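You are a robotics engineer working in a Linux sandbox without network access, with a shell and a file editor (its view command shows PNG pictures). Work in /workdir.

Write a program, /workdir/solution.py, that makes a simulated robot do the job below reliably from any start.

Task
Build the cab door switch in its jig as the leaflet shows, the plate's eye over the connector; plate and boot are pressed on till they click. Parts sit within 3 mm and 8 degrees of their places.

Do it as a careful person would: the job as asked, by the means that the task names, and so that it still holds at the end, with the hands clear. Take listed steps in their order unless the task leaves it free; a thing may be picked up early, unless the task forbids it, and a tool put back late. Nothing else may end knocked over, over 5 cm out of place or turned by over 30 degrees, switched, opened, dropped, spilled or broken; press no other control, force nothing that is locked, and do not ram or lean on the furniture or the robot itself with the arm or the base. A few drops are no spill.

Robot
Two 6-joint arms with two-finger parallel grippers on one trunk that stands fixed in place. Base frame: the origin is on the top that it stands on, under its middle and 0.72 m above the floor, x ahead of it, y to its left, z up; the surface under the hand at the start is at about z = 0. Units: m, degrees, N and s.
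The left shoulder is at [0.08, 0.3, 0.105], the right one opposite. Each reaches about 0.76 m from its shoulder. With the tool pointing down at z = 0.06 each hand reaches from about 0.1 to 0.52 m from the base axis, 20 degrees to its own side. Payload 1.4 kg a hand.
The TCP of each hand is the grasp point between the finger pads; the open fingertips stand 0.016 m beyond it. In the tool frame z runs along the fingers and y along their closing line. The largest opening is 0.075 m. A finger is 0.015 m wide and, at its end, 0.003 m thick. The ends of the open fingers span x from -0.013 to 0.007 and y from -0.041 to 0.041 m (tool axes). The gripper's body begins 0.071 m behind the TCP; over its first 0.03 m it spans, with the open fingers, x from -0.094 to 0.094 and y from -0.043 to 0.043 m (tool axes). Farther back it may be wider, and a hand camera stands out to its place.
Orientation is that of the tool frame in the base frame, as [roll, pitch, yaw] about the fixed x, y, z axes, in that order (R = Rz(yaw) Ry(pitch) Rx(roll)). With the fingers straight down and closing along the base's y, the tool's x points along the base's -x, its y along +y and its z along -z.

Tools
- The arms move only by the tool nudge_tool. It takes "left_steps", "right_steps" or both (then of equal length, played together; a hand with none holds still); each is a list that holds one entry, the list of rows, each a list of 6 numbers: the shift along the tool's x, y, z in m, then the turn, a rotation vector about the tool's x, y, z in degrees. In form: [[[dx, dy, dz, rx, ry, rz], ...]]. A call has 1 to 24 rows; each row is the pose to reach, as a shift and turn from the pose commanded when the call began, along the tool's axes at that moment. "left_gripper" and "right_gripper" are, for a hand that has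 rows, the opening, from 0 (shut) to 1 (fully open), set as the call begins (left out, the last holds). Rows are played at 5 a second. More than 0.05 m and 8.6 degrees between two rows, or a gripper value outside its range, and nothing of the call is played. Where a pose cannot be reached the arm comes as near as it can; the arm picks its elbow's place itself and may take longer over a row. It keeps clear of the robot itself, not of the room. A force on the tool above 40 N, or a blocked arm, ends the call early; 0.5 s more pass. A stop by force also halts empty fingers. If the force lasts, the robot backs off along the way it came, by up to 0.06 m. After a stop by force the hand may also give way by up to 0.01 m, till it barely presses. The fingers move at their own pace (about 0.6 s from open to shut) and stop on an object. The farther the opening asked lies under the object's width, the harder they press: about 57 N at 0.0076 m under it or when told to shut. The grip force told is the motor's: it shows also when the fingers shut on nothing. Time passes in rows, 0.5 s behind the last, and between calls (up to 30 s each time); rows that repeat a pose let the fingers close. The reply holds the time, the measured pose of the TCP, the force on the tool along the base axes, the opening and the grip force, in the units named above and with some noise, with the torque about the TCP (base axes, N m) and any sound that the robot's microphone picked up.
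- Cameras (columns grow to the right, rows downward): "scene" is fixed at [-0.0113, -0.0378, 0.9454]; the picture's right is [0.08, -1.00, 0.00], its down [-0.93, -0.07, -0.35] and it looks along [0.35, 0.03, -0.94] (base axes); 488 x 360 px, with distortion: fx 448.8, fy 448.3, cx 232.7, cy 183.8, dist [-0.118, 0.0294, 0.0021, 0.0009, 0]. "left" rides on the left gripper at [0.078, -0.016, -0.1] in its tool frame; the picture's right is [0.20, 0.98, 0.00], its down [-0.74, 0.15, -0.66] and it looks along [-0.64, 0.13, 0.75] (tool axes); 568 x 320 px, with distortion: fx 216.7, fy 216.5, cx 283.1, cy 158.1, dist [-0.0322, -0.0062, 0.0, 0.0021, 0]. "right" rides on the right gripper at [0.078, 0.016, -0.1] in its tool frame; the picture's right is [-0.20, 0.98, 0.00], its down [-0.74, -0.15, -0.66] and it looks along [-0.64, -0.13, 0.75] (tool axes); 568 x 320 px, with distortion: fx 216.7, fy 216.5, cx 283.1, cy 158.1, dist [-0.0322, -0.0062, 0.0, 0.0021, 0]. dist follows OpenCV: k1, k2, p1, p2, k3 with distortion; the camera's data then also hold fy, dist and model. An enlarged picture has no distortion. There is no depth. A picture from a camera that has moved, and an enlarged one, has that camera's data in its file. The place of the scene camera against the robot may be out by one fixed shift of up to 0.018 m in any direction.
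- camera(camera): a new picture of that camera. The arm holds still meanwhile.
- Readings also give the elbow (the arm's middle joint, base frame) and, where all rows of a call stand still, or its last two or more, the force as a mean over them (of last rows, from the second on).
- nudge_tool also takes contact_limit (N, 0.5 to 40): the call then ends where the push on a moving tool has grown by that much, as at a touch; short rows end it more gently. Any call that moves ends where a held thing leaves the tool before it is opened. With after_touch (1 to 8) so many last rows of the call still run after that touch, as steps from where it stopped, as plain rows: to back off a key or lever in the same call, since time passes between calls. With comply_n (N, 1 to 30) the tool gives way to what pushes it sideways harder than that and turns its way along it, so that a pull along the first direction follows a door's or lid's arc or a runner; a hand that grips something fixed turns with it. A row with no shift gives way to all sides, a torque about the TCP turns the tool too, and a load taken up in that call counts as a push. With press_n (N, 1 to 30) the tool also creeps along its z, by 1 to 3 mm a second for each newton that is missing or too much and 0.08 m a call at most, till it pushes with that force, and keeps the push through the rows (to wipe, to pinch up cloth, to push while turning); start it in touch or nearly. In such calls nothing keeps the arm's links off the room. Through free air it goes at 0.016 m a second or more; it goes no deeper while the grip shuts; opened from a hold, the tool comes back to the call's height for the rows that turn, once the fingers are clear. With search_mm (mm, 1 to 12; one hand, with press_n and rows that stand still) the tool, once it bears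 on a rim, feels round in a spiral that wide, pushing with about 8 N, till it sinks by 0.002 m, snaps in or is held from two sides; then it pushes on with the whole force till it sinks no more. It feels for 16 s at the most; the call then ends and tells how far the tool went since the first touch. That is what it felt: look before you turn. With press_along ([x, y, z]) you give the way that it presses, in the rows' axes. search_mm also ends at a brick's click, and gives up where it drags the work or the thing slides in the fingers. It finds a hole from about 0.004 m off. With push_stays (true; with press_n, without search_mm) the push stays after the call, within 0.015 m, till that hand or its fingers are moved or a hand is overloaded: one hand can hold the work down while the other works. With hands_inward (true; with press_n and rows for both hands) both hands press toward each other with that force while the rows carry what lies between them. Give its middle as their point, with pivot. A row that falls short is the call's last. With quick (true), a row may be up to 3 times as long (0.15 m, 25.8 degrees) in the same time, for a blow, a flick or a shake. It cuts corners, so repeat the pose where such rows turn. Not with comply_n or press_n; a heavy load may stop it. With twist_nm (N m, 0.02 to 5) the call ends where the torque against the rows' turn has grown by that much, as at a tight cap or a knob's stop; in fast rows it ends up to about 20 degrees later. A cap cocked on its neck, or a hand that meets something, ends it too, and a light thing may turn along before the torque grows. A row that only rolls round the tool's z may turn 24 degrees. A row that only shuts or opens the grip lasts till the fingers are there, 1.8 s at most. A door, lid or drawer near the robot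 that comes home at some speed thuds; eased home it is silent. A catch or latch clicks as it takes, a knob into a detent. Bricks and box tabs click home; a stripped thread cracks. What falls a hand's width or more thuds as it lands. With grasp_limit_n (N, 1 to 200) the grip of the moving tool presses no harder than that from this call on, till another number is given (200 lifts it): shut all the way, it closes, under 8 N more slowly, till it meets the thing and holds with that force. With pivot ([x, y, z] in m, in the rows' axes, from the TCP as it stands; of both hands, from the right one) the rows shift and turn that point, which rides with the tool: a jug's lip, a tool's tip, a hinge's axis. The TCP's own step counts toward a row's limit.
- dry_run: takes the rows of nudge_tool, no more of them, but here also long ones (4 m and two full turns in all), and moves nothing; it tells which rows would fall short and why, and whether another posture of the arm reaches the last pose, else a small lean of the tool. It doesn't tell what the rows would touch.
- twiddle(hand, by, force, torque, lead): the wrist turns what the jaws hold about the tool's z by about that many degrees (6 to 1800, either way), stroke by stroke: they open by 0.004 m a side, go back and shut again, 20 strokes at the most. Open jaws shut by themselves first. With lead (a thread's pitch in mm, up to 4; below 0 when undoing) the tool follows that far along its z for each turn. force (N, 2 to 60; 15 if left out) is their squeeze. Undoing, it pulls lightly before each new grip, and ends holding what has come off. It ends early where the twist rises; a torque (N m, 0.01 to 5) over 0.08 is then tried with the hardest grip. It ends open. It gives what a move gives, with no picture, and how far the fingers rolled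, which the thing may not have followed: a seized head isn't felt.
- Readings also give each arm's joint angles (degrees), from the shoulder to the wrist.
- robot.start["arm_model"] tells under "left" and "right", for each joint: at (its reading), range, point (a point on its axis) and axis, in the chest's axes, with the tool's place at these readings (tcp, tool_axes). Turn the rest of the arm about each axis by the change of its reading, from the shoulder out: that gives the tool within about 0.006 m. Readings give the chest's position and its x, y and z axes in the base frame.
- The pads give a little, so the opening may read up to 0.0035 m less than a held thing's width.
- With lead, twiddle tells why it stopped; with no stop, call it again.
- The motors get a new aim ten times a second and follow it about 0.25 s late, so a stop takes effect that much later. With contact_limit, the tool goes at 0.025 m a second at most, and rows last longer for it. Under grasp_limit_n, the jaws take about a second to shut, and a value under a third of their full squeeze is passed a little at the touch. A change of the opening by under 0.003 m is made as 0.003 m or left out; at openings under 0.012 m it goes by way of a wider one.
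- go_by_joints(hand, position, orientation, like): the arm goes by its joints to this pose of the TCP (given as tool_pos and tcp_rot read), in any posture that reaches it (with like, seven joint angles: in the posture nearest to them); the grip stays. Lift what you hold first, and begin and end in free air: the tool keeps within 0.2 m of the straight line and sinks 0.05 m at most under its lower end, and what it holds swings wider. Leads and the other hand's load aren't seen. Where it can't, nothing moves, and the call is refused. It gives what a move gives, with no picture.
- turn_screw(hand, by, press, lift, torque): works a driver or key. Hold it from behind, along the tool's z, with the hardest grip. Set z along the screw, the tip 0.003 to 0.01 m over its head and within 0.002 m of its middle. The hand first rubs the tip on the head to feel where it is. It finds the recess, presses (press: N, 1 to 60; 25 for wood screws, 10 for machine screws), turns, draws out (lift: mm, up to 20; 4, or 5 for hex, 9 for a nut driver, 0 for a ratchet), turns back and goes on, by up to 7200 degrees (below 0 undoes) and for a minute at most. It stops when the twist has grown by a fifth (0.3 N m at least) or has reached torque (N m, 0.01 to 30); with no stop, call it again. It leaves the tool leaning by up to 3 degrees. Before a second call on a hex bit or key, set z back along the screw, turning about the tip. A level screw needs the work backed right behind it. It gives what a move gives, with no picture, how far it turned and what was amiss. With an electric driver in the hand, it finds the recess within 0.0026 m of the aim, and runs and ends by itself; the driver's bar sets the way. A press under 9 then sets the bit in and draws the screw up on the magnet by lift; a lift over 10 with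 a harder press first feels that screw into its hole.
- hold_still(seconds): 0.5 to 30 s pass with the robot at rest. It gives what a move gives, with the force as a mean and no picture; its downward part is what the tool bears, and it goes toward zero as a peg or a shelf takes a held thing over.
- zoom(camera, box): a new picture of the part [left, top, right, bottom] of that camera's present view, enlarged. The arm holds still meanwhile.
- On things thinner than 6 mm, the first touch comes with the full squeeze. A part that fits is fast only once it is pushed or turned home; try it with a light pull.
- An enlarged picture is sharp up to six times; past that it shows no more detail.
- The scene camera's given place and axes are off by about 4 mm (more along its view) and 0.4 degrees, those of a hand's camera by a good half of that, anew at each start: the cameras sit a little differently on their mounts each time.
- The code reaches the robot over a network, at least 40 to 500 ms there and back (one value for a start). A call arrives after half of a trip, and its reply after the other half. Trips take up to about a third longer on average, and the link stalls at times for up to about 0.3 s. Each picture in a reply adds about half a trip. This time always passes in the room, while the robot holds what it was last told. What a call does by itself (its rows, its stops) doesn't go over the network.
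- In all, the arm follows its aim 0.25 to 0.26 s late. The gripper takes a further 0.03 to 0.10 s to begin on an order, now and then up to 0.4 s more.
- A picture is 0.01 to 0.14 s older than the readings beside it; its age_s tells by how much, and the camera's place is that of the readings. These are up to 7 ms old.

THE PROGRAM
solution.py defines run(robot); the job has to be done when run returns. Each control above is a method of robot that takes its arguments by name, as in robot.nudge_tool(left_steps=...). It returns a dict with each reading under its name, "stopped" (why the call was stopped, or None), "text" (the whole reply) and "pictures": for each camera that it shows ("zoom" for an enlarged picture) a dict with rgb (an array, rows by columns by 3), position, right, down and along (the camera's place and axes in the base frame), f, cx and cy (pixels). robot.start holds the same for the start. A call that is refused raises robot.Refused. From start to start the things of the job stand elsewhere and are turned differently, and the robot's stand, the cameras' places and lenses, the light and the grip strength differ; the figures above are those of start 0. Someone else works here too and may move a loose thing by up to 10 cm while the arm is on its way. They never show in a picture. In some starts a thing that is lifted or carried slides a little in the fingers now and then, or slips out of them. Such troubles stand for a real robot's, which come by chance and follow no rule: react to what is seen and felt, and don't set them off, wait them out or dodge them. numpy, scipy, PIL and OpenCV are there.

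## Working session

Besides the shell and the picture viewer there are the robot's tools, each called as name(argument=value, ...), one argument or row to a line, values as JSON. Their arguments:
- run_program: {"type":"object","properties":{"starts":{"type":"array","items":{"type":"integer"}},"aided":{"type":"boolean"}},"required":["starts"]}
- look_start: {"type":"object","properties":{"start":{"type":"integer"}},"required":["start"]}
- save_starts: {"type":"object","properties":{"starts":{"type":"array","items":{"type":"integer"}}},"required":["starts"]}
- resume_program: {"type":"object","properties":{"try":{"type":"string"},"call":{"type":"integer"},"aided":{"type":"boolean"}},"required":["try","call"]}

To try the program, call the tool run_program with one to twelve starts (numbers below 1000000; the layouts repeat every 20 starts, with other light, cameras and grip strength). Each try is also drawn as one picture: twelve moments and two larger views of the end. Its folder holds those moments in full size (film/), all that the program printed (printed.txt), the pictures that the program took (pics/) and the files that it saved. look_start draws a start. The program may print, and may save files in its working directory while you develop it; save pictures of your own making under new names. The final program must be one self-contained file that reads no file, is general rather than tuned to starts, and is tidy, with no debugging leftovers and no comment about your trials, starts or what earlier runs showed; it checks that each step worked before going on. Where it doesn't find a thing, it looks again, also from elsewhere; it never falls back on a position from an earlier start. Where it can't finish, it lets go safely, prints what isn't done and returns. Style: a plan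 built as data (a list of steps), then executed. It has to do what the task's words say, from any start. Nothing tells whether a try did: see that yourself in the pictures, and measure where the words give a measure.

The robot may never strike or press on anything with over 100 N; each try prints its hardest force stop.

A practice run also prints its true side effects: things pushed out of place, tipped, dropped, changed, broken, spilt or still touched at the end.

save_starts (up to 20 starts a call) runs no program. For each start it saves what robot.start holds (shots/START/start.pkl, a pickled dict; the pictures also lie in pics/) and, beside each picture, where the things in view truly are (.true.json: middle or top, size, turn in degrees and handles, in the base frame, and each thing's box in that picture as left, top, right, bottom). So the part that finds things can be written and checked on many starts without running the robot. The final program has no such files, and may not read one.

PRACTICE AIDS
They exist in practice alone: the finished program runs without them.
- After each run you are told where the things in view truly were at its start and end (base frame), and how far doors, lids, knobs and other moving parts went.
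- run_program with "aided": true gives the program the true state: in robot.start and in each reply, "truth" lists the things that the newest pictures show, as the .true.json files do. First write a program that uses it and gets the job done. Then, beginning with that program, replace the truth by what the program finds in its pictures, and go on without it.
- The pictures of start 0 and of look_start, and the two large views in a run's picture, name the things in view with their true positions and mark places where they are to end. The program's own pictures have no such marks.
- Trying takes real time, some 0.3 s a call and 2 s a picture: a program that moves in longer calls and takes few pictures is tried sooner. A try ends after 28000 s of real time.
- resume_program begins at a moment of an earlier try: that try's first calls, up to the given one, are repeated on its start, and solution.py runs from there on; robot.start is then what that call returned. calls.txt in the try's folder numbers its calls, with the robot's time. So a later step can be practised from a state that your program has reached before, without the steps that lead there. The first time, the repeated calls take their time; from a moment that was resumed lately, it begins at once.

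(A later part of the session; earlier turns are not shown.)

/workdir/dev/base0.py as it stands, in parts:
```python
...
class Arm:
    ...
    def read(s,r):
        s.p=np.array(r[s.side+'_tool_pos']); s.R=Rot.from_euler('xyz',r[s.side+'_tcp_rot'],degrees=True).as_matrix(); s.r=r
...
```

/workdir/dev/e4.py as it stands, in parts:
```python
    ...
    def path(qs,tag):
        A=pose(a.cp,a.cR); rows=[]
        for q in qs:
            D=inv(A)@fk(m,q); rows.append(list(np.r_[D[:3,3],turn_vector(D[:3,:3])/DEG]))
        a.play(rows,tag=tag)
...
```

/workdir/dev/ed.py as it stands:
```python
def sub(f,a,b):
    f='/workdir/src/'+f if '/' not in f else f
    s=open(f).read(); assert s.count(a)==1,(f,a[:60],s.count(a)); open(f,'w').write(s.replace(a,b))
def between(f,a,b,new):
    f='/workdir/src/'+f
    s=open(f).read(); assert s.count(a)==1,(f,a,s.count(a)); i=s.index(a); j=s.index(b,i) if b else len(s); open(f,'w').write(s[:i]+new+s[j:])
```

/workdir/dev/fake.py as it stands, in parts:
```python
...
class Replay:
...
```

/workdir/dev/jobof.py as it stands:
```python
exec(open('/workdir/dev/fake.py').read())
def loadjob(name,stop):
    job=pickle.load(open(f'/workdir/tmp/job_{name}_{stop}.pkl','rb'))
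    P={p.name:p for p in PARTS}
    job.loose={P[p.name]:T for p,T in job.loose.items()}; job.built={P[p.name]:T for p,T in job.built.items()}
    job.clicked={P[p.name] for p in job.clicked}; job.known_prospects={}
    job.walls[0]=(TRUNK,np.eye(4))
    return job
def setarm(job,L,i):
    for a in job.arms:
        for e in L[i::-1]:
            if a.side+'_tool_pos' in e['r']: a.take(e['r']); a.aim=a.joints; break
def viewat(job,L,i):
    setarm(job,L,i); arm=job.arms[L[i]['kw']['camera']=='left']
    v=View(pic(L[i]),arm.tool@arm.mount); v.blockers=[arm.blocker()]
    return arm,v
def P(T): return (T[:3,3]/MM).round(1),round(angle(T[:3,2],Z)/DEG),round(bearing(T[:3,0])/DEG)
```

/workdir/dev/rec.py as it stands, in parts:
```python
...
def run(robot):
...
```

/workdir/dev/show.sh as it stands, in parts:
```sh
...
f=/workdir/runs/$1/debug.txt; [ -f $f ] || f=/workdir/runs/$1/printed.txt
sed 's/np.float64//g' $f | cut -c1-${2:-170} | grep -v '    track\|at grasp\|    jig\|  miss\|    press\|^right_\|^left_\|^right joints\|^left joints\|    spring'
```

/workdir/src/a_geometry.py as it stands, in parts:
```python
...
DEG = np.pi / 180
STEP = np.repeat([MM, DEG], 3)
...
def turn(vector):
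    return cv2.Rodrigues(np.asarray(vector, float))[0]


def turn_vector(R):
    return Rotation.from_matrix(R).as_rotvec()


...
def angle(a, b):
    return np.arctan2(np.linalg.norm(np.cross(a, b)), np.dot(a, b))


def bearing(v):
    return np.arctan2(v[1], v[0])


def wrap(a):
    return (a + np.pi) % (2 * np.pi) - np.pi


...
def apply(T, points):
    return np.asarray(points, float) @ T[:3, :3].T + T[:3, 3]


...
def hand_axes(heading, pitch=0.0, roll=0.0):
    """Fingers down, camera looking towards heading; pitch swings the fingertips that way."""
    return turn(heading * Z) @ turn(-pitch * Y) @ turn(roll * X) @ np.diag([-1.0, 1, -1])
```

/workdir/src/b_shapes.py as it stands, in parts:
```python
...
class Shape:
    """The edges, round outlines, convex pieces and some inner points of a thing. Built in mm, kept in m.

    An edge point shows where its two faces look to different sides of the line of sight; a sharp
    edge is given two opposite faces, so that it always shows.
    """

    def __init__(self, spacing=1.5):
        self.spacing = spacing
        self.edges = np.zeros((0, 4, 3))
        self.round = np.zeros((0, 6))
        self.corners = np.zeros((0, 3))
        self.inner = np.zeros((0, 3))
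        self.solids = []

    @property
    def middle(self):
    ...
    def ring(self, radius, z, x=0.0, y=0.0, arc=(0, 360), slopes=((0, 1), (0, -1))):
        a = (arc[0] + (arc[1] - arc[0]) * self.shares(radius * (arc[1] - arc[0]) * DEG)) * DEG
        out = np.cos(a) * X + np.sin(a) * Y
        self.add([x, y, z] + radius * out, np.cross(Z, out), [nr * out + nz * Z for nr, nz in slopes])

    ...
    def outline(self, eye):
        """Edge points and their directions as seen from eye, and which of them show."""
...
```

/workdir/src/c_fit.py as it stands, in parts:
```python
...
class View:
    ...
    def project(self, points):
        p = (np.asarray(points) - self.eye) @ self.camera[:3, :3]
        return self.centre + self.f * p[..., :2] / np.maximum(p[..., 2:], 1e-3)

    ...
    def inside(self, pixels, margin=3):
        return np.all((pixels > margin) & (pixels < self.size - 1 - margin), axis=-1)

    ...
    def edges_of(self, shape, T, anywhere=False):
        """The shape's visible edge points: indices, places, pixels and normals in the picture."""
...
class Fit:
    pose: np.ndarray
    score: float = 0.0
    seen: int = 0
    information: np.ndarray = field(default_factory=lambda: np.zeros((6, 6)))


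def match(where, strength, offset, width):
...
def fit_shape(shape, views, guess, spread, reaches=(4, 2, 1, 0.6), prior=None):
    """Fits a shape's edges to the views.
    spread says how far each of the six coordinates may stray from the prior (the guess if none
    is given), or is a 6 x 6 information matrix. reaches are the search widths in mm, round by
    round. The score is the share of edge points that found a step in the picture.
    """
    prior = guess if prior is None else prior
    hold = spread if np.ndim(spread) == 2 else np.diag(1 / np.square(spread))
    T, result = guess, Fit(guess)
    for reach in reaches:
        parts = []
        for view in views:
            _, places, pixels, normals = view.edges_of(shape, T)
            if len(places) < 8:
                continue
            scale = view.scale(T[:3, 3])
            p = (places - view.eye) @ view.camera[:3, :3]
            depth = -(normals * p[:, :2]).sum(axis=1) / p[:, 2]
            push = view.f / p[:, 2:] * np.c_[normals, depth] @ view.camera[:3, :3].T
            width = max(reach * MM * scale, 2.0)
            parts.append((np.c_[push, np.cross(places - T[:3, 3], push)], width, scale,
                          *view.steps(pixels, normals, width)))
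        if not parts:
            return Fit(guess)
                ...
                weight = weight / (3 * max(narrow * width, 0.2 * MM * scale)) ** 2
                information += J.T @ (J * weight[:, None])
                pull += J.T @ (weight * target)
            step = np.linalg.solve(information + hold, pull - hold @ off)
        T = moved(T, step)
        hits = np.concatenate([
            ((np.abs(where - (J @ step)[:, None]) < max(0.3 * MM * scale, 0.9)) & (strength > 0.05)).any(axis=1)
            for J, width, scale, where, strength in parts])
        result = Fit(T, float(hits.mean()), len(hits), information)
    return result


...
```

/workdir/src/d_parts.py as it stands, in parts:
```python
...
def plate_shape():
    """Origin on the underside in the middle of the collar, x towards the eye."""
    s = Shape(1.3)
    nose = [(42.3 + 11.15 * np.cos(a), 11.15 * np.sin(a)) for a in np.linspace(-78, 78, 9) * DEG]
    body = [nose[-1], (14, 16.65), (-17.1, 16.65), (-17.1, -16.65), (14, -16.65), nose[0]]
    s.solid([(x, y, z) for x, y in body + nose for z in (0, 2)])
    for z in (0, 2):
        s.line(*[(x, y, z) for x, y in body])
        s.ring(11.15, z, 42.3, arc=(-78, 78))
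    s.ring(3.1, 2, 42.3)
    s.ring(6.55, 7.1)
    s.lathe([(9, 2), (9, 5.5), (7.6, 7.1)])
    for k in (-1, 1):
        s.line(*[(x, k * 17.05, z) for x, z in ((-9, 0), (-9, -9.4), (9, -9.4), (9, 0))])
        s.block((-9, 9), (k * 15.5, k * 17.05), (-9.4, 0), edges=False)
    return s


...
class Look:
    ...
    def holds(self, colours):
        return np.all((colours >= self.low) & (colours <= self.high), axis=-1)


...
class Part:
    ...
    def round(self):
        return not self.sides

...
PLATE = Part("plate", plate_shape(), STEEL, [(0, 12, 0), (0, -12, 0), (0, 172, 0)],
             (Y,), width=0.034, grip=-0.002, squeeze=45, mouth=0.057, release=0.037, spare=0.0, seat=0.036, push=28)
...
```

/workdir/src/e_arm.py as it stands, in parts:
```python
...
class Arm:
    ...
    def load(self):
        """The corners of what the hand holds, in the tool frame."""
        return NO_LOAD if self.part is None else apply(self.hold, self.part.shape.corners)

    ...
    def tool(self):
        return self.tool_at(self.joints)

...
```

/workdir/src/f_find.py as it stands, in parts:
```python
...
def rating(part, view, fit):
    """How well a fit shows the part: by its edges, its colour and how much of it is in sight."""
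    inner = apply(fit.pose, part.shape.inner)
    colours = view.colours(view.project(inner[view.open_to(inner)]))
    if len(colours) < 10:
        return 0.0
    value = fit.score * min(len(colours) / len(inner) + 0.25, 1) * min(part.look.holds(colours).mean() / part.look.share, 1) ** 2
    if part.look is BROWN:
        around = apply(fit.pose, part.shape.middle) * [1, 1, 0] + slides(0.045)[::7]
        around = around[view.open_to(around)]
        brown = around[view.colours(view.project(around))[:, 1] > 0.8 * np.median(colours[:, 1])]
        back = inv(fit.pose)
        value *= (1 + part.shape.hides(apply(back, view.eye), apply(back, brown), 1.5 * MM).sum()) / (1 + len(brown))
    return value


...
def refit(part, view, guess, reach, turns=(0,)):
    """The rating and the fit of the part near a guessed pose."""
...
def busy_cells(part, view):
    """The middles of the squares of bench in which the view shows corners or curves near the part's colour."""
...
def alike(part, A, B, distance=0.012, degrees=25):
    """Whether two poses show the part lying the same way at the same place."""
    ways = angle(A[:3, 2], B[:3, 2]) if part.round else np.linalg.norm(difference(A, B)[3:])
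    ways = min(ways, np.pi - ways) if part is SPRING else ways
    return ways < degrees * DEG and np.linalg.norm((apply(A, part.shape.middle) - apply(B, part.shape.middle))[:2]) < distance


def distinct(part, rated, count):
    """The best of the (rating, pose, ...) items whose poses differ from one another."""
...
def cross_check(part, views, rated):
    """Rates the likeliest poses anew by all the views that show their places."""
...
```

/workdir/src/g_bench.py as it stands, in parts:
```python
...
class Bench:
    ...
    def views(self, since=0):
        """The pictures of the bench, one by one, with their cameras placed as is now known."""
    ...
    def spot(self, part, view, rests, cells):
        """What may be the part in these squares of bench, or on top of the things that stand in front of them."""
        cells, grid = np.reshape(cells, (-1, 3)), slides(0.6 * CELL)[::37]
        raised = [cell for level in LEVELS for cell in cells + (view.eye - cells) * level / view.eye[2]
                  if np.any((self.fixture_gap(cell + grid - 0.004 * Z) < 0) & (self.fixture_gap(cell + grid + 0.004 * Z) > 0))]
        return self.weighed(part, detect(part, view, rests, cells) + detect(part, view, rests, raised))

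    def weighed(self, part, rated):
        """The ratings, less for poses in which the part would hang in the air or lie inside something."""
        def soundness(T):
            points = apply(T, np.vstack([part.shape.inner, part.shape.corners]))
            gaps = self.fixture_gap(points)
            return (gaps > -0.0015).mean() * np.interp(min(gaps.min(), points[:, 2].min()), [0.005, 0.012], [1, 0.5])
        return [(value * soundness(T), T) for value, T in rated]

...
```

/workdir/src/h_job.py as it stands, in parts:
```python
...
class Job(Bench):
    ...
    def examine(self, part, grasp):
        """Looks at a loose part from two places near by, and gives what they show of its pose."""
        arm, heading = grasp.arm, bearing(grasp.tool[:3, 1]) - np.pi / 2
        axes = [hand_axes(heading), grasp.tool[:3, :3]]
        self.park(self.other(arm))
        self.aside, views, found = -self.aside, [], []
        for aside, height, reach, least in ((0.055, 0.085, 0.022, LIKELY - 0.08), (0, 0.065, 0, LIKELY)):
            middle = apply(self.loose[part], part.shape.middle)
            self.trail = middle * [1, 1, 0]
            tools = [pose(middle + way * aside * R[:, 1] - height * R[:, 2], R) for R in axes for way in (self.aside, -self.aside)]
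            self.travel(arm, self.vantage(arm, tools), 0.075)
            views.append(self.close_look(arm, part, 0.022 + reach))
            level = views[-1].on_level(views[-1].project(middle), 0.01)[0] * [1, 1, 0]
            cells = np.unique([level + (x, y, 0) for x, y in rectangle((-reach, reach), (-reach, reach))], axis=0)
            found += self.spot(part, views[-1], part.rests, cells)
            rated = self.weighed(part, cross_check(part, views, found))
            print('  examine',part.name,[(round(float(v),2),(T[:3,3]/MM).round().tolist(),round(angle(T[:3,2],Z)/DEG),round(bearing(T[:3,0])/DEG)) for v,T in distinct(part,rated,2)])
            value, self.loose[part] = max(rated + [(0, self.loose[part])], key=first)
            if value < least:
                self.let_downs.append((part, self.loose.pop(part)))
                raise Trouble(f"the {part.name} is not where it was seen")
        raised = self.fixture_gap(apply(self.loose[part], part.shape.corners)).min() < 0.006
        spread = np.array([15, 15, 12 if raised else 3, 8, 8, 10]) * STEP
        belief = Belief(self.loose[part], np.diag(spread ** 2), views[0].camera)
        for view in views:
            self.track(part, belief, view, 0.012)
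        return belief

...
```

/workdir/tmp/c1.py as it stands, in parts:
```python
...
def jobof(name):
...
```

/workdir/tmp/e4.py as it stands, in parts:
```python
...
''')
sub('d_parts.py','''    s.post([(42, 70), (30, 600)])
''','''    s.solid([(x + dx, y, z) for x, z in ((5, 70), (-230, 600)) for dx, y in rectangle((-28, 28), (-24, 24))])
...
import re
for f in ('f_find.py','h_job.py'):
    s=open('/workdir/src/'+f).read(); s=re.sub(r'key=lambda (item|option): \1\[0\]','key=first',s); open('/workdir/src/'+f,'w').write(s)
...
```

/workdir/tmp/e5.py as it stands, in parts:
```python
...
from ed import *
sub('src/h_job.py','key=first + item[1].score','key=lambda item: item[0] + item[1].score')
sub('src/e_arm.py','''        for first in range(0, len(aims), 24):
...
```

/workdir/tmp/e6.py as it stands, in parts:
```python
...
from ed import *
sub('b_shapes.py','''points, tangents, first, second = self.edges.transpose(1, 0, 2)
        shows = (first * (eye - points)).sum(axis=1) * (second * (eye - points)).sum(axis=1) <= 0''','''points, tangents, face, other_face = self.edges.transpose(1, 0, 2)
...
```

View /workdir/tmp/a.png

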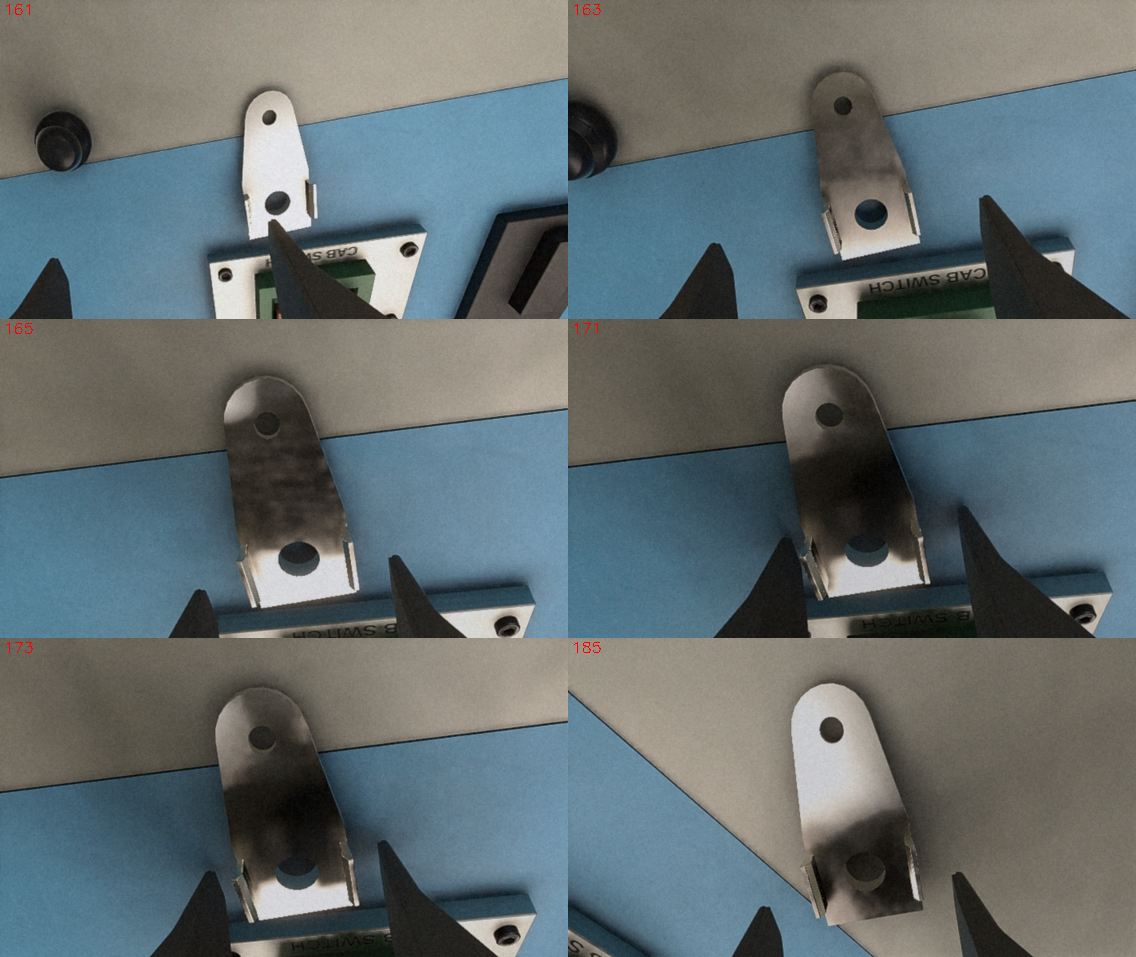

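```bash
cd /workdir && export OMP_NUM_THREADS=1 OPENBLAS_NUM_THREADS=1; cat > tmp/e8.py <<'EOF'
import sys; sys.path.insert(0,'dev')
from ed import *
sub('d_parts.py','''        s.ring(11.15, z, 42.3, arc=(-78, 78))
    s.ring(3.1, 2, 42.3)
    s.ring(6.55, 7.1)
''','''        s.ring(11.15, z, 42.3, arc=(-78, 78))
        s.ring(3.1, z, 42.3)
    for z in (0, 7.1):
        s.ring(6.55, z)
''')
EOF
python3 tmp/e8.py; cat > tmp/r10.py <<'EOF'
exec(open('/workdir/dev/jobof.py').read())
H=Shape(1.0)
for z in (0,2): H.ring(3.1,z,42.3)
for z in (0,7.1): H.ring(6.55,z)
H.solids=PLATE.shape.solids; H.corners=PLATE.shape.corners
out=[]
for name in sys.argv[2:]:
    job=loadjob(name,0); L=load(name)
    for a in job.arms: a.robot=None
    tr=None; todo=[]
    zooms=[i for i,e in enumerate(L) if e['tag']=='zoom']
    hist={}; cur=None
    for i,e in enumerate(L):
        for t in e['r'].get('truth',[]):
            if t['name']=='steel switch plate': cur=t
        hist[i]=cur
    first_t=next(t for t in hist.values() if t)
    for n,i in enumerate(zooms):
        t=hist[i] or first_t; c=np.array(t['centre'])
        if c[2]>0.025: continue
        arm,v=viewat(job,L,i); v.blockers+=[(s,T,0) for s,T in job.walls]
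        near=np.linalg.norm(arm.tool[:3,3]-c)<0.13 and v.inside(v.project(c))
        if not (n<20 or near): continue
        cells=busy_cells(PLATE,v)
        if len(cells)==0: continue
        for val,T in distinct(PLATE,job.spot(PLATE,v,PLATE.rests,cells),4):
            if val<0.3: continue
            m=apply(T,PLATE.shape.middle); good=np.linalg.norm((m-c)[:2])<0.012 and abs(wrap(bearing(T[:3,0])-t['yaw']*DEG))<15*DEG and abs(angle(T[:3,2],Z)/DEG-t['tilt'])<40
            f=fit_shape(H,[v],T,np.array([.3,.3,.3,.3,.3,.3])*STEP,(0.6,))
            out.append((name,i,n<20,good,val,f.score,f.seen,np.linalg.norm((m-c)[:2]),angle(T[:3,2],Z)/DEG))
    pickle.dump(out,open(sys.argv[1],'wb')); print(name,len(out),flush=True)
EOF
(timeout 570 python3 tmp/r10.py tmp/pl1.pkl 020_start127 020_start134 017_start120 017_start121 017_start123 > tmp/o1.txt 2>&1 &  timeout 570 python3 tmp/r10.py tmp/pl2.pkl 016_start104 017_start125 017_start131 016_start116 020_start139 016_start102 > tmp/o2.txt 2>&1; wait); cat tmp/o1.txt tmp/o2.txt | cut -c1-150
cat > tmp/r11.py <<'EOF'
import pickle,numpy as np
R=pickle.load(open('tmp/pl1.pkl','rb'))+pickle.load(open('tmp/pl2.pkl','rb'))
for far in (True,False):
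  for kind,sel in (('true',lambda r:r[3]),('wrong pose',lambda r:not r[3] and r[7]<0.03),('false',lambda r:not r[3] and r[7]>=0.03)):
    A=np.array([(r[4],r[5]) for r in R if r[2]==far and sel(r)])
    B=A[:,0]*np.minimum(0.5+A[:,1]/1.2,1)
    print('far' if far else 'near',kind,len(A),'value',np.percentile(A[:,0],[0,10,50,90,100]).round(2),'holes',np.percentile(A[:,1],[0,10,50,90,100]).round(2),'new',np.percentile(B,[0,10,50,90,100]).round(2))
EOF
python3 tmp/r11.py
```

```text
020_start127 109
020_start134 169
017_start120 320
016_start104 267
far true 18 value [0.39 0.4  0.72 0.84 0.91] holes [0.27 0.3  0.99 1.   1.  ] new [0.28 0.35 0.72 0.84 0.91]
far wrong pose 16 value [0.34 0.36 0.52 0.66 0.79] holes [0.03 0.21 0.53 0.62 0.76] new [0.2  0.27 0.44 0.64 0.74]
far false 148 value [0.3  0.31 0.36 0.45 0.71] holes [0.  0.  0.1 0.3 1. ] new [0.15 0.17 0.21 0.3  0.71]
near true 110 value [0.31 0.47 0.83 0.92 0.95] holes [0.12 0.46 0.94 1.   1.  ] new [0.21 0.43 0.83 0.92 0.95]
near wrong pose 160 value [0.3  0.32 0.43 0.6  0.79] holes [0.   0.08 0.33 0.53 0.82] new [0.15 0.2  0.34 0.52 0.79]
near false 135 value [0.3  0.31 0.39 0.57 0.8 ] holes [0.   0.05 0.37 0.78 1.  ] new [0.15 0.18 0.32 0.54 0.8 ]
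```

```bash
cd /workdir && export OMP_NUM_THREADS=1 OPENBLAS_NUM_THREADS=1; cat > tmp/e9.py <<'EOF'
import sys; sys.path.insert(0,'dev')
from ed import *
sub('d_parts.py','''        s.ring(3.1, z, 42.3)
    for z in (0, 7.1):
        s.ring(6.55, z)
''','')
sub('d_parts.py','''    s = Shape(1.3)
    nose =''','''    s = Shape(1.3)
    for radius, z, x in ((3.1, 0, 42.3), (3.1, 2, 42.3), (6.55, 0, 0), (6.55, 7.1, 0)):
        s.ring(radius, z, x)
    s.marks = len(s.edges)
    nose =''')
sub('b_shapes.py','''    edge is given two opposite faces, so that it always shows.
''','''    edge is given two opposite faces, so that it always shows. The first marks edge points are
    those that tell the thing from others with a like outline.
''')
sub('b_shapes.py','''        self.solids = []
''','''        self.solids = []
        self.marks = 0
''')
sub('c_fit.py','''    information: np.ndarray = field(default_factory=lambda: np.zeros((6, 6)))
''','''    information: np.ndarray = field(default_factory=lambda: np.zeros((6, 6)))
    marks: float = 1.0
''')
sub('c_fit.py','''        parts = []
        for view in views:
            _, places, pixels, normals = view.edges_of(shape, T)
            if len(places) < 8:
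                continue
''','''        parts, marks = [], []
        for view in views:
            index, places, pixels, normals = view.edges_of(shape, T)
            if len(places) < 8:
                continue
            marks += list(index < shape.marks)
''')
sub('c_fit.py','result = Fit(T, float(hits.mean()), len(hits), information)','result = Fit(T, float(hits.mean()), len(hits), information, (hits[marks].sum() + 2) / (sum(marks) + 2))')
sub('f_find.py','''    value = fit.score * min(len(colours) / len(inner) + 0.25, 1) * min(part.look.holds(colours).mean() / part.look.share, 1) ** 2
''','''    colour = part.look.holds(colours).mean() / part.look.share
    value = fit.score * np.minimum([0.4 + 0.9 * fit.marks, len(colours) / len(inner) + 0.25, colour ** 2], 1).prod()
''')
sub('h_job.py','''        axes = [hand_axes(heading), grasp.tool[:3, :3]]
''','''        lean = turn_vector(grasp.tool[:3, :3] @ hand_axes(heading).T)
        axes = [turn(share * lean) @ hand_axes(heading) for share in (0, 0.5, 1)]
''')
sub('h_job.py','''            rated = self.weighed(part, cross_check(part, views, found))
''','''            known = refit(part, views[-1], self.loose[part], 0.012, (-4, 0, 4))
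            found.append((known[0] + 0.1, known[1].pose))
            rated = self.weighed(part, cross_check(part, views, found))
''')
sub('h_job.py','''            value, self.loose[part] = max(rated + [(0, self.loose[part])], key=first)
''','''            value, self.loose[part] = max(rated + [(0, self.loose[part])],
                                          key=lambda item: item[0] + 0.1 * alike(part, item[1], self.loose[part]))
''')
EOF
python3 tmp/e9.py; dev/mk.sh; python3 dev/names.py; cat > tmp/r12.py <<'EOF'
exec(open('/workdir/dev/jobof.py').read())
import io,contextlib
name=sys.argv[1]; r=Replay(name); buf=io.StringIO()
try:
    with contextlib.redirect_stdout(buf): run(r)
except End as e: print(e)
open('/workdir/tmp/replay_%s.txt'%name,'w').write(buf.getvalue().replace('np.float64',''))
EOF
(timeout 500 python3 tmp/r12.py 020_start133 & timeout 500 python3 tmp/r12.py 020_start139; wait); grep -h 'plate' tmp/replay_020_start133.txt tmp/replay_020_start139.txt | cut -c1-150; grep -h 'fit plate' runs/020_start133/debug.txt runs/020_start139/debug.txt | sed 's/np.float64//g'
```

```text
1967 solution.py
undefined RESUME in __init__
unused globals []
unused methods {'__getattr__'}
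unknown attrs set()
diverged at 42: nudge_tool vs zoom
diverged at 125: nudge_tool vs zoom
  candidates plate [(0.09, [233.0, 88.0, 34.0], 170)]
  candidates plate [(0.74, [299.0, 167.0, 8.0], 12), (0.27, [296.0, 170.0, 13.0], 14)]
  fit plate 0.54 511 [(0.43), 0.54] [ 0.1  0.3  0.4 -0.2  1.4  0.3]
  fit plate 0.54 511 [(0.41), 0.54] [-0.   0.2  0.1  0.2  0.3 -0.2]
  fit plate 0.7 604 [0.69, 0.7] [ 0.4  0.3  0.5  0.   0.9 -0.3]
  fit plate 0.7 494 [0.7, 0.7] [ 0.1  0.2  1.3 -0.5  1.4  0.7]
  fit plate 0.71 496 [0.71, 0.71] [-0.   0.   0.1 -0.   0.5  0.1]
  fit plate 0.83 582 [0.78, 0.83] [ 0.5 -0.1  0.7  0.1 -0.2 -0.3]
```

```bash
cd /workdir && grep -h 'candidates' runs/020_start133/debug.txt | sed 's/np.float64//g' | cut -c1-150; echo; grep candidates tmp/replay_020_start133.txt | cut -c1-150
```

```text
  candidates housing [(0.66, [185.0, -81.0, 0.0], 0), (0.26, [177.0, -67.0, -0.0], 0)]
  candidates spring [(0.81, [273.0, -9.0, -1.0], 1), (0.4, [278.0, 60.0, 0.0], 0)]
  candidates plunger [(0.74, [223.0, -132.0, 1.0], 1), (0.36, [255.0, 293.0, -0.0], 2)]
  candidates plate [(0.84, [276.0, 219.0, 12.0], 13), (0.48, [274.0, 224.0, 10.0], 8)]
  candidates boot [(0.81, [287.0, 51.0, -3.0], 2), (0.58, [280.0, 61.0, 8.0], 2)]

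  candidates housing [(0.67, [192.0, -81.0, 0.0], 0), (0.3, [184.0, -68.0, 0.0], 1)]
  candidates spring [(0.8, [279.0, -8.0, -1.0], 0), (0.39, [284.0, 62.0, 0.0], 0)]
  candidates plunger [(0.73, [228.0, -132.0, 1.0], 1), (0.41, [253.0, 291.0, 1.0], 2)]
  candidates plate [(0.09, [233.0, 88.0, 34.0], 170)]
  candidates boot [(0.8, [293.0, 54.0, -3.0], 1), (0.29, [159.0, 217.0, 11.0], 2)]
```

run_program(
  starts=[147,148,149,157,158,142,150,156],
  aided=true,
)

```text
start 147: the program ran to its end; ended at 635 s after 371 calls; force stops 0; side effects: none; picture: runs/021_start147/film.png
truly, at the start (base frame, m): brown switch housing middle [0.351, -0.065, 0.018], turned 75.0 degrees; coil spring middle [0.295, 0.11, 0.013], turned -103.0 degrees; white plunger middle [0.17, -0.136, 0.015], turned 75.0 degrees; steel switch plate middle [0.122, 0.203, 0.015], turned -90.0 degrees; black rubber boot middle [0.084, -0.048, 0.011], turned -33.0 degrees; grey switch cover middle [0.301, 0.306, 0.008], turned -16.0 degrees; boot tip middle [0.288, 0.31, 0.018], slid to 0.0 (shut 0.0, open 0.004); boot tip middle [0.278, 0.38, 0.018], slid to 0.0 (shut 0.0, open 0.004); grey switch cover middle [0.292, 0.381, 0.008], turned 6.0 degrees; grey switch cover middle [0.191, 0.308, 0.008], turned 11.0 degrees; small kit board middle [0.168, 0.176, 0.011], turned -81.0 degrees; leaflet middle [0.503, -0.054, 0.133], turned -89.0 degrees; red thumb screw middle [0.318, 0.49, 0.024], turned -90.0 degrees; red thumb screw middle [0.318, 0.53, 0.024], turned -90.0 degrees; leaflet middle [0.487, 0.55, 0.133], turned -90.0 degrees; screw holder middle [0.318, 0.55, 0.008], turned -90.0 degrees
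truly, at the end (base frame, m): brown switch housing middle [0.218, 0.062, 0.03], turned -90.0 degrees; white plunger middle [0.218, 0.07, 0.052], turned 105.0 degrees; steel switch plate middle [0.122, 0.203, 0.015], turned -90.0 degrees; black rubber boot middle [0.084, -0.048, 0.011], turned -33.0 degrees; grey switch cover middle [0.191, 0.308, 0.008], turned 11.0 degrees; boot tip middle [0.278, 0.38, 0.018], slid to 0.0 (shut 0.0, open 0.004); boot tip middle [0.288, 0.31, 0.018], slid to 0.0 (shut 0.0, open 0.004); grey switch cover middle [0.182, 0.373, 0.008], turned -10.0 degrees; grey switch cover middle [0.292, 0.381, 0.008], turned 6.0 degrees; grey switch cover middle [0.301, 0.306, 0.008], turned -16.0 degrees; red thumb screw middle [0.318, 0.49, 0.024], turned -90.0 degrees; small kit board middle [0.168, 0.176, 0.011], turned -81.0 degrees; red thumb screw middle [0.318, 0.53, 0.024], turned -90.0 degrees; screw holder middle [0.318, 0.55, 0.008], turned -90.0 degrees; red thumb screw middle [0.318, 0.57, 0.024], turned -90.0 degrees; leaflet middle [0.487, 0.55, 0.133], turned -90.0 degrees
truly, parts that move: boot tip slides from 0 (shut) to 4 (open) mm: 0 at the start, 0 to 0 on the way, 0 at the end
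troubles 11 Not done: put the plate on, its eye over the connector; pres
calls 372 pics 165 cpu 193

start 148: the program ran to its end; ended at 410 s after 219 calls; force stops 0; side effects: none; picture: runs/021_start148/film.png
truly, at the start (base frame, m): brown switch housing middle [0.132, -0.221, 0.018], turned -50.0 degrees; coil spring middle [0.277, -0.191, 0.013], turned -92.0 degrees; white plunger middle [0.194, 0.122, 0.015], turned -78.0 degrees; steel switch plate middle [0.162, 0.016, 0.006], turned 130.0 degrees; black rubber boot middle [0.32, -0.301, 0.011], turned -77.0 degrees; boot tip middle [0.328, 0.28, 0.018], slid to 0.0 (shut 0.0, open 0.004); grey switch cover middle [0.342, 0.281, 0.008], turned 6.0 degrees; red thumb screw middle [0.368, 0.39, 0.024], turned -90.0 degrees; boot tip middle [0.338, 0.21, 0.018], slid to 0.0 (shut 0.0, open 0.004); grey switch cover middle [0.351, 0.206, 0.008], turned -16.0 degrees; red thumb screw middle [0.368, 0.43, 0.024], turned -90.0 degrees; screw holder middle [0.368, 0.45, 0.008], turned -90.0 degrees; red thumb screw middle [0.368, 0.47, 0.024], turned -90.0 degrees; grey switch cover middle [0.232, 0.273, 0.008], turned -10.0 degrees; leaflet middle [0.537, 0.45, 0.133], turned -90.0 degrees; grey switch cover middle [0.241, 0.208, 0.008], turned 11.0 degrees
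truly, at the end (base frame, m): brown switch housing middle [0.268, -0.038, 0.03], turned -90.0 degrees; steel switch plate middle [0.268, -0.048, 0.047], turned -91.0 degrees; black rubber boot middle [0.268, -0.03, 0.061], turned -20.0 degrees; grey switch cover middle [0.232, 0.273, 0.008], turned -10.0 degrees; boot tip middle [0.328, 0.28, 0.018], slid to 0.0 (shut 0.0, open 0.004); grey switch cover middle [0.241, 0.208, 0.008], turned 11.0 degrees; grey switch cover middle [0.342, 0.281, 0.008], turned 6.0 degrees; red thumb screw middle [0.368, 0.39, 0.024], turned -90.0 degrees; red thumb screw middle [0.368, 0.43, 0.024], turned -90.0 degrees; boot tip middle [0.338, 0.21, 0.018], slid to 0.0 (shut 0.0, open 0.004); grey switch cover middle [0.351, 0.206, 0.008], turned -16.0 degrees; red thumb screw middle [0.368, 0.47, 0.024], turned -90.0 degrees; screw holder middle [0.368, 0.45, 0.008], turned -90.0 degrees; small kit board middle [0.288, 0.095, 0.011], turned -90.0 degrees; leaflet middle [0.537, 0.45, 0.133], turned -90.0 degrees; blue door switch middle [0.227, 0.641, 0.018], turned -90.0 degrees
truly, parts that move: boot tip slides from 0 (shut) to 4 (open) mm: 0 at the start, 0 to 0 on the way, 0 at the end
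troubles 0 The switch is built.
calls 220 pics 92 cpu 88

start 149: the program ran to its end; ended at 408 s after 219 calls; force stops 0; side effects: none; picture: runs/021_start149/film.png
truly, at the start (base frame, m): brown switch housing middle [0.167, -0.096, 0.018], turned 90.0 degrees; coil spring middle [0.152, 0.247, 0.013], turned -148.0 degrees; white plunger middle [0.338, 0.066, 0.015], turned 93.0 degrees; steel switch plate middle [0.115, 0.108, 0.006], turned -144.0 degrees; black rubber boot middle [0.314, 0.115, 0.011], turned -169.0 degrees; boot tip middle [0.288, 0.31, 0.018], slid to 0.0 (shut 0.0, open 0.004); grey switch cover middle [0.301, 0.306, 0.008], turned -16.0 degrees; boot tip middle [0.278, 0.38, 0.018], slid to 0.0 (shut 0.0, open 0.004); grey switch cover middle [0.292, 0.381, 0.008], turned 6.0 degrees; leaflet middle [0.488, 0.111, 0.133], turned -92.0 degrees; small kit board middle [0.238, 0.195, 0.011], turned -90.0 degrees; red thumb screw middle [0.318, 0.49, 0.024], turned -90.0 degrees; grey switch cover middle [0.182, 0.373, 0.008], turned -10.0 degrees; red thumb screw middle [0.318, 0.53, 0.024], turned -90.0 degrees; leaflet middle [0.492, 0.55, 0.133], turned -89.0 degrees; screw holder middle [0.318, 0.55, 0.008], turned -90.0 degrees
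truly, at the end (base frame, m): brown switch housing middle [0.218, 0.062, 0.03], turned -90.0 degrees; white plunger middle [0.218, 0.07, 0.052], turned 105.0 degrees; steel switch plate middle [0.218, 0.052, 0.047], turned -91.0 degrees; black rubber boot middle [0.218, 0.07, 0.061], turned -165.0 degrees; boot tip middle [0.288, 0.31, 0.018], slid to 0.0 (shut 0.0, open 0.004); boot tip middle [0.278, 0.38, 0.018], slid to 0.0 (shut 0.0, open 0.004); grey switch cover middle [0.182, 0.373, 0.008], turned -10.0 degrees; grey switch cover middle [0.292, 0.381, 0.008], turned 6.0 degrees; grey switch cover middle [0.301, 0.306, 0.008], turned -16.0 degrees; small kit board middle [0.238, 0.195, 0.011], turned -90.0 degrees; red thumb screw middle [0.318, 0.49, 0.024], turned -90.0 degrees; red thumb screw middle [0.318, 0.53, 0.024], turned -90.0 degrees; screw holder middle [0.318, 0.55, 0.008], turned -90.0 degrees; red thumb screw middle [0.318, 0.57, 0.024], turned -90.0 degrees; leaflet middle [0.492, 0.55, 0.133], turned -89.0 degrees; leaflet middle [0.488, 0.111, 0.133], turned -92.0 degrees
truly, parts that move: boot tip slides from 0 (shut) to 4 (open) mm: 0 at the start, 0 to 0 on the way, 0 at the end
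troubles 0 The switch is built.
calls 220 pics 89 cpu 87

start 157: the program ran to its end; ended at 513 s after 284 calls; force stops 0; side effects: none; picture: runs/021_start157/film.png
truly, at the start (base frame, m): brown switch housing middle [0.443, -0.083, 0.018], turned 110.0 degrees; coil spring middle [0.446, 0.207, 0.013], turned 52.0 degrees; white plunger middle [0.329, -0.077, 0.015], turned 20.0 degrees; steel switch plate middle [0.226, 0.161, 0.006], turned 63.0 degrees; black rubber boot middle [0.242, 0.035, 0.011], turned -25.0 degrees; boot tip middle [0.388, 0.31, 0.018], slid to 0.0 (shut 0.0, open 0.004); grey switch cover middle [0.401, 0.306, 0.008], turned -16.0 degrees; boot tip middle [0.378, 0.38, 0.018], slid to 0.0 (shut 0.0, open 0.004); grey switch cover middle [0.392, 0.381, 0.008], turned 6.0 degrees; grey switch cover middle [0.291, 0.308, 0.008], turned 11.0 degrees; small kit board middle [0.338, 0.195, 0.011], turned -90.0 degrees; grey switch cover middle [0.282, 0.373, 0.008], turned -10.0 degrees; boot tip middle [0.268, 0.375, 0.018], slid to 0.0 (shut 0.0, open 0.004); red thumb screw middle [0.418, 0.49, 0.024], turned -90.0 degrees; red thumb screw middle [0.418, 0.53, 0.024], turned -90.0 degrees; screw holder middle [0.418, 0.55, 0.008], turned -90.0 degrees
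truly, at the end (base frame, m): brown switch housing middle [0.318, 0.062, 0.03], turned -90.0 degrees; coil spring middle [0.318, 0.07, 0.031], turned -26.0 degrees; steel switch plate middle [0.318, 0.052, 0.047], turned -90.0 degrees; black rubber boot middle [0.318, 0.07, 0.061], turned 33.0 degrees; boot tip middle [0.268, 0.375, 0.018], slid to 0.0 (shut 0.0, open 0.004); grey switch cover middle [0.282, 0.373, 0.008], turned -10.0 degrees; grey switch cover middle [0.291, 0.308, 0.008], turned 11.0 degrees; boot tip middle [0.378, 0.38, 0.018], slid to 0.0 (shut 0.0, open 0.004); boot tip middle [0.388, 0.31, 0.018], slid to 0.0 (shut 0.0, open 0.004); grey switch cover middle [0.392, 0.381, 0.008], turned 6.0 degrees; small kit board middle [0.338, 0.195, 0.011], turned -90.0 degrees; grey switch cover middle [0.401, 0.306, 0.008], turned -16.0 degrees; red thumb screw middle [0.418, 0.49, 0.024], turned -90.0 degrees; red thumb screw middle [0.418, 0.53, 0.024], turned -90.0 degrees; screw holder middle [0.418, 0.55, 0.008], turned -90.0 degrees; red thumb screw middle [0.418, 0.57, 0.024], turned -90.0 degrees
truly, parts that move: boot tip slides from 0 (shut) to 4 (open) mm: 0 at the start, 0 to 0 on the way, 0 at the end
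troubles 1 The switch is built.
calls 285 pics 117 cpu 87

start 158: the program ran to its end; ended at 500 s after 228 calls; force stops 0; side effects: none; picture: runs/021_start158/film.png
truly, at the start (base frame, m): brown switch housing middle [0.14, -0.025, 0.018], turned -141.0 degrees; coil spring middle [0.254, 0.259, 0.013], turned 91.0 degrees; white plunger middle [0.308, -0.038, 0.015], turned -96.0 degrees; steel switch plate middle [0.196, 0.061, 0.006], turned -158.0 degrees; black rubber boot middle [0.267, -0.117, 0.011], turned -5.0 degrees; boot tip middle [0.338, 0.31, 0.018], slid to 0.0 (shut 0.0, open 0.004); grey switch cover middle [0.351, 0.306, 0.008], turned -16.0 degrees; boot tip middle [0.328, 0.38, 0.018], slid to 0.0 (shut 0.0, open 0.004); grey switch cover middle [0.342, 0.381, 0.008], turned 6.0 degrees; small kit board middle [0.288, 0.195, 0.011], turned -90.0 degrees; grey switch cover middle [0.241, 0.308, 0.008], turned 11.0 degrees; boot tip middle [0.228, 0.305, 0.018], slid to 0.0 (shut 0.0, open 0.004); grey switch cover middle [0.232, 0.373, 0.008], turned -10.0 degrees; red thumb screw middle [0.368, 0.49, 0.024], turned -90.0 degrees; red thumb screw middle [0.368, 0.53, 0.024], turned -90.0 degrees; screw holder middle [0.368, 0.55, 0.008], turned -90.0 degrees
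truly, at the end (base frame, m): brown switch housing middle [0.268, 0.062, 0.03], turned -90.0 degrees; steel switch plate middle [0.268, 0.052, 0.047], turned -90.0 degrees; black rubber boot middle [0.268, 0.07, 0.061], turned 9.0 degrees; boot tip middle [0.228, 0.305, 0.018], slid to 0.0 (shut 0.0, open 0.004); grey switch cover middle [0.241, 0.308, 0.008], turned 11.0 degrees; grey switch cover middle [0.232, 0.373, 0.008], turned -10.0 degrees; boot tip middle [0.328, 0.38, 0.018], slid to 0.0 (shut 0.0, open 0.004); boot tip middle [0.338, 0.31, 0.018], slid to 0.0 (shut 0.0, open 0.004); grey switch cover middle [0.342, 0.381, 0.008], turned 6.0 degrees; grey switch cover middle [0.351, 0.306, 0.008], turned -16.0 degrees; small kit board middle [0.288, 0.195, 0.011], turned -90.0 degrees; red thumb screw middle [0.368, 0.49, 0.024], turned -90.0 degrees; red thumb screw middle [0.368, 0.53, 0.024], turned -90.0 degrees; screw holder middle [0.368, 0.55, 0.008], turned -90.0 degrees; red thumb screw middle [0.368, 0.57, 0.024], turned -90.0 degrees; leaflet middle [0.537, 0.55, 0.133], turned -90.0 degrees
truly, parts that move: boot tip slides from 0 (shut) to 4 (open) mm: 0 at the start, 0 to 0 on the way, 0 at the end
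troubles 0 The switch is built.
calls 229 pics 91 cpu 93

start 142: the program ran to its end; ended at 480 s after 214 calls; force stops 0; side effects: none; picture: runs/021_start142/film.png
truly, at the start (base frame, m): brown switch housing middle [0.19, 0.21, 0.018], turned -129.0 degrees; coil spring middle [0.292, -0.096, 0.013], turned 55.0 degrees; white plunger middle [0.242, -0.111, 0.015], turned 25.0 degrees; steel switch plate middle [0.338, 0.216, 0.006], turned -37.0 degrees; black rubber boot middle [0.178, -0.207, 0.011], turned 109.0 degrees; boot tip middle [0.377, 0.268, 0.018], slid to 0.0 (shut 0.0, open 0.004); grey switch cover middle [0.39, 0.266, 0.008], turned -7.0 degrees; boot tip middle [0.328, 0.33, 0.018], slid to 0.0 (shut 0.0, open 0.004); grey switch cover middle [0.342, 0.331, 0.008], turned 6.0 degrees; grey switch cover middle [0.282, 0.251, 0.008], turned 20.0 degrees; red thumb screw middle [0.368, 0.44, 0.024], turned -90.0 degrees; grey switch cover middle [0.232, 0.323, 0.008], turned -10.0 degrees; red thumb screw middle [0.368, 0.48, 0.024], turned -90.0 degrees; small kit board middle [0.288, 0.145, 0.011], turned -90.0 degrees; screw holder middle [0.368, 0.5, 0.008], turned -90.0 degrees; red thumb screw middle [0.368, 0.52, 0.024], turned -90.0 degrees
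truly, at the end (base frame, m): brown switch housing middle [0.268, 0.012, 0.03], turned -90.0 degrees; steel switch plate middle [0.268, 0.002, 0.047], turned -91.0 degrees; black rubber boot middle [0.268, 0.02, 0.061], turned 71.0 degrees; grey switch cover middle [0.232, 0.323, 0.008], turned -10.0 degrees; boot tip middle [0.328, 0.33, 0.018], slid to 0.0 (shut 0.0, open 0.004); grey switch cover middle [0.282, 0.251, 0.008], turned 20.0 degrees; grey switch cover middle [0.342, 0.331, 0.008], turned 6.0 degrees; boot tip middle [0.377, 0.268, 0.018], slid to 0.0 (shut 0.0, open 0.004); red thumb screw middle [0.368, 0.44, 0.024], turned -90.0 degrees; grey switch cover middle [0.39, 0.266, 0.008], turned -7.0 degrees; red thumb screw middle [0.368, 0.48, 0.024], turned -90.0 degrees; small kit board middle [0.288, 0.145, 0.011], turned -90.0 degrees; screw holder middle [0.368, 0.5, 0.008], turned -90.0 degrees; red thumb screw middle [0.368, 0.52, 0.024], turned -90.0 degrees; leaflet middle [0.537, 0.5, 0.133], turned -90.0 degrees; leaflet middle [0.498, -0.072, 0.133], turned -96.0 degrees
truly, parts that move: boot tip slides from 0 (shut) to 4 (open) mm: 0 at the start, 0 to 0 on the way, 0 at the end
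troubles 0 The switch is built.
calls 215 pics 90 cpu 84

start 150: the program ran to its end; ended at 439 s after 231 calls; force stops 0; side effects: none; picture: runs/021_start150/film.png
truly, at the start (base frame, m): brown switch housing middle [0.167, -0.043, 0.018], turned -173.0 degrees; coil spring middle [0.427, 0.238, 0.013], turned -102.0 degrees; white plunger middle [0.406, 0.0, 0.015], turned -20.0 degrees; steel switch plate middle [0.337, -0.063, 0.006], turned -79.0 degrees; black rubber boot middle [0.398, -0.048, 0.011], turned -64.0 degrees; boot tip middle [0.388, 0.31, 0.018], slid to 0.0 (shut 0.0, open 0.004); grey switch cover middle [0.401, 0.306, 0.008], turned -16.0 degrees; boot tip middle [0.378, 0.38, 0.018], slid to 0.0 (shut 0.0, open 0.004); grey switch cover middle [0.392, 0.381, 0.008], turned 6.0 degrees; grey switch cover middle [0.291, 0.308, 0.008], turned 11.0 degrees; small kit board middle [0.338, 0.195, 0.011], turned -90.0 degrees; grey switch cover middle [0.282, 0.373, 0.008], turned -10.0 degrees; boot tip middle [0.268, 0.375, 0.018], slid to 0.0 (shut 0.0, open 0.004); red thumb screw middle [0.418, 0.49, 0.024], turned -90.0 degrees; red thumb screw middle [0.418, 0.53, 0.024], turned -90.0 degrees; screw holder middle [0.418, 0.55, 0.008], turned -90.0 degrees
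truly, at the end (base frame, m): brown switch housing middle [0.318, 0.062, 0.03], turned -90.0 degrees; coil spring middle [0.317, 0.07, 0.031], turned -137.0 degrees; white plunger middle [0.318, 0.07, 0.052], turned -52.0 degrees; steel switch plate middle [0.318, 0.052, 0.047], turned -90.0 degrees; black rubber boot middle [0.318, 0.07, 0.061], turned -48.0 degrees; boot tip middle [0.268, 0.375, 0.018], slid to 0.0 (shut 0.0, open 0.004); grey switch cover middle [0.282, 0.373, 0.008], turned -10.0 degrees; grey switch cover middle [0.291, 0.308, 0.008], turned 11.0 degrees; boot tip middle [0.378, 0.38, 0.018], slid to 0.0 (shut 0.0, open 0.004); boot tip middle [0.388, 0.31, 0.018], slid to 0.0 (shut 0.0, open 0.004); grey switch cover middle [0.392, 0.381, 0.008], turned 6.0 degrees; small kit board middle [0.338, 0.195, 0.011], turned -90.0 degrees; grey switch cover middle [0.401, 0.306, 0.008], turned -16.0 degrees; red thumb screw middle [0.418, 0.49, 0.024], turned -90.0 degrees; red thumb screw middle [0.418, 0.53, 0.024], turned -90.0 degrees; screw holder middle [0.418, 0.55, 0.008], turned -90.0 degrees
truly, parts that move: boot tip slides from 0 (shut) to 4 (open) mm: 0 at the start, 0 to 0 on the way, 0 at the end
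troubles 0 The switch is built.
calls 232 pics 93 cpu 76

start 156: the program ran to its end; ended at 454 s after 215 calls; force stops 0; side effects: none; picture: runs/021_start156/film.png
truly, at the start (base frame, m): brown switch housing middle [0.187, -0.143, 0.018], turned -101.0 degrees; coil spring middle [0.245, -0.128, 0.013], turned -120.0 degrees; white plunger middle [0.226, 0.004, 0.015], turned -22.0 degrees; steel switch plate middle [0.368, 0.181, 0.006], turned -131.0 degrees; black rubber boot middle [0.384, -0.01, 0.011], turned -52.0 degrees; boot tip middle [0.378, 0.28, 0.018], slid to 0.0 (shut 0.0, open 0.004); grey switch cover middle [0.392, 0.281, 0.008], turned 6.0 degrees; boot tip middle [0.403, 0.231, 0.018], slid to 0.0 (shut 0.0, open 0.004); red thumb screw middle [0.418, 0.39, 0.024], turned -90.0 degrees; grey switch cover middle [0.416, 0.226, 0.008], turned -22.0 degrees; red thumb screw middle [0.418, 0.43, 0.024], turned -90.0 degrees; grey switch cover middle [0.282, 0.273, 0.008], turned -10.0 degrees; grey switch cover middle [0.291, 0.208, 0.008], turned 11.0 degrees; screw holder middle [0.418, 0.45, 0.008], turned -90.0 degrees; red thumb screw middle [0.418, 0.47, 0.024], turned -90.0 degrees; small kit board middle [0.342, 0.122, 0.011], turned -96.0 degrees
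truly, at the end (base frame, m): brown switch housing middle [0.318, -0.038, 0.03], turned -90.0 degrees; steel switch plate middle [0.318, -0.048, 0.047], turned -90.0 degrees; black rubber boot middle [0.318, -0.03, 0.061], turned -67.0 degrees; grey switch cover middle [0.282, 0.273, 0.008], turned -10.0 degrees; grey switch cover middle [0.291, 0.208, 0.008], turned 11.0 degrees; boot tip middle [0.378, 0.28, 0.018], slid to 0.0 (shut 0.0, open 0.004); grey switch cover middle [0.392, 0.281, 0.008], turned 6.0 degrees; red thumb screw middle [0.418, 0.39, 0.024], turned -90.0 degrees; red thumb screw middle [0.418, 0.43, 0.024], turned -90.0 degrees; boot tip middle [0.403, 0.231, 0.018], slid to 0.0 (shut 0.0, open 0.004); grey switch cover middle [0.416, 0.226, 0.008], turned -22.0 degrees; red thumb screw middle [0.418, 0.47, 0.024], turned -90.0 degrees; screw holder middle [0.418, 0.45, 0.008], turned -90.0 degrees; small kit board middle [0.342, 0.122, 0.011], turned -96.0 degrees; blue door switch middle [0.277, 0.641, 0.018], turned -90.0 degrees; switch plunger middle [0.321, 0.655, 0.038], slid to 0.0 (shut 0.0, open 0.008)
truly, parts that move: boot tip slides from 0 (shut) to 4 (open) mm: 0 at the start, 0 to 0 on the way, 0 at the end; switch plunger slides from 0 (shut) to 8 (open) mm: 0 at the start, 0 to 0 on the way, 0 at the end
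troubles 0 The switch is built.
calls 216 pics 88 cpu 86
```

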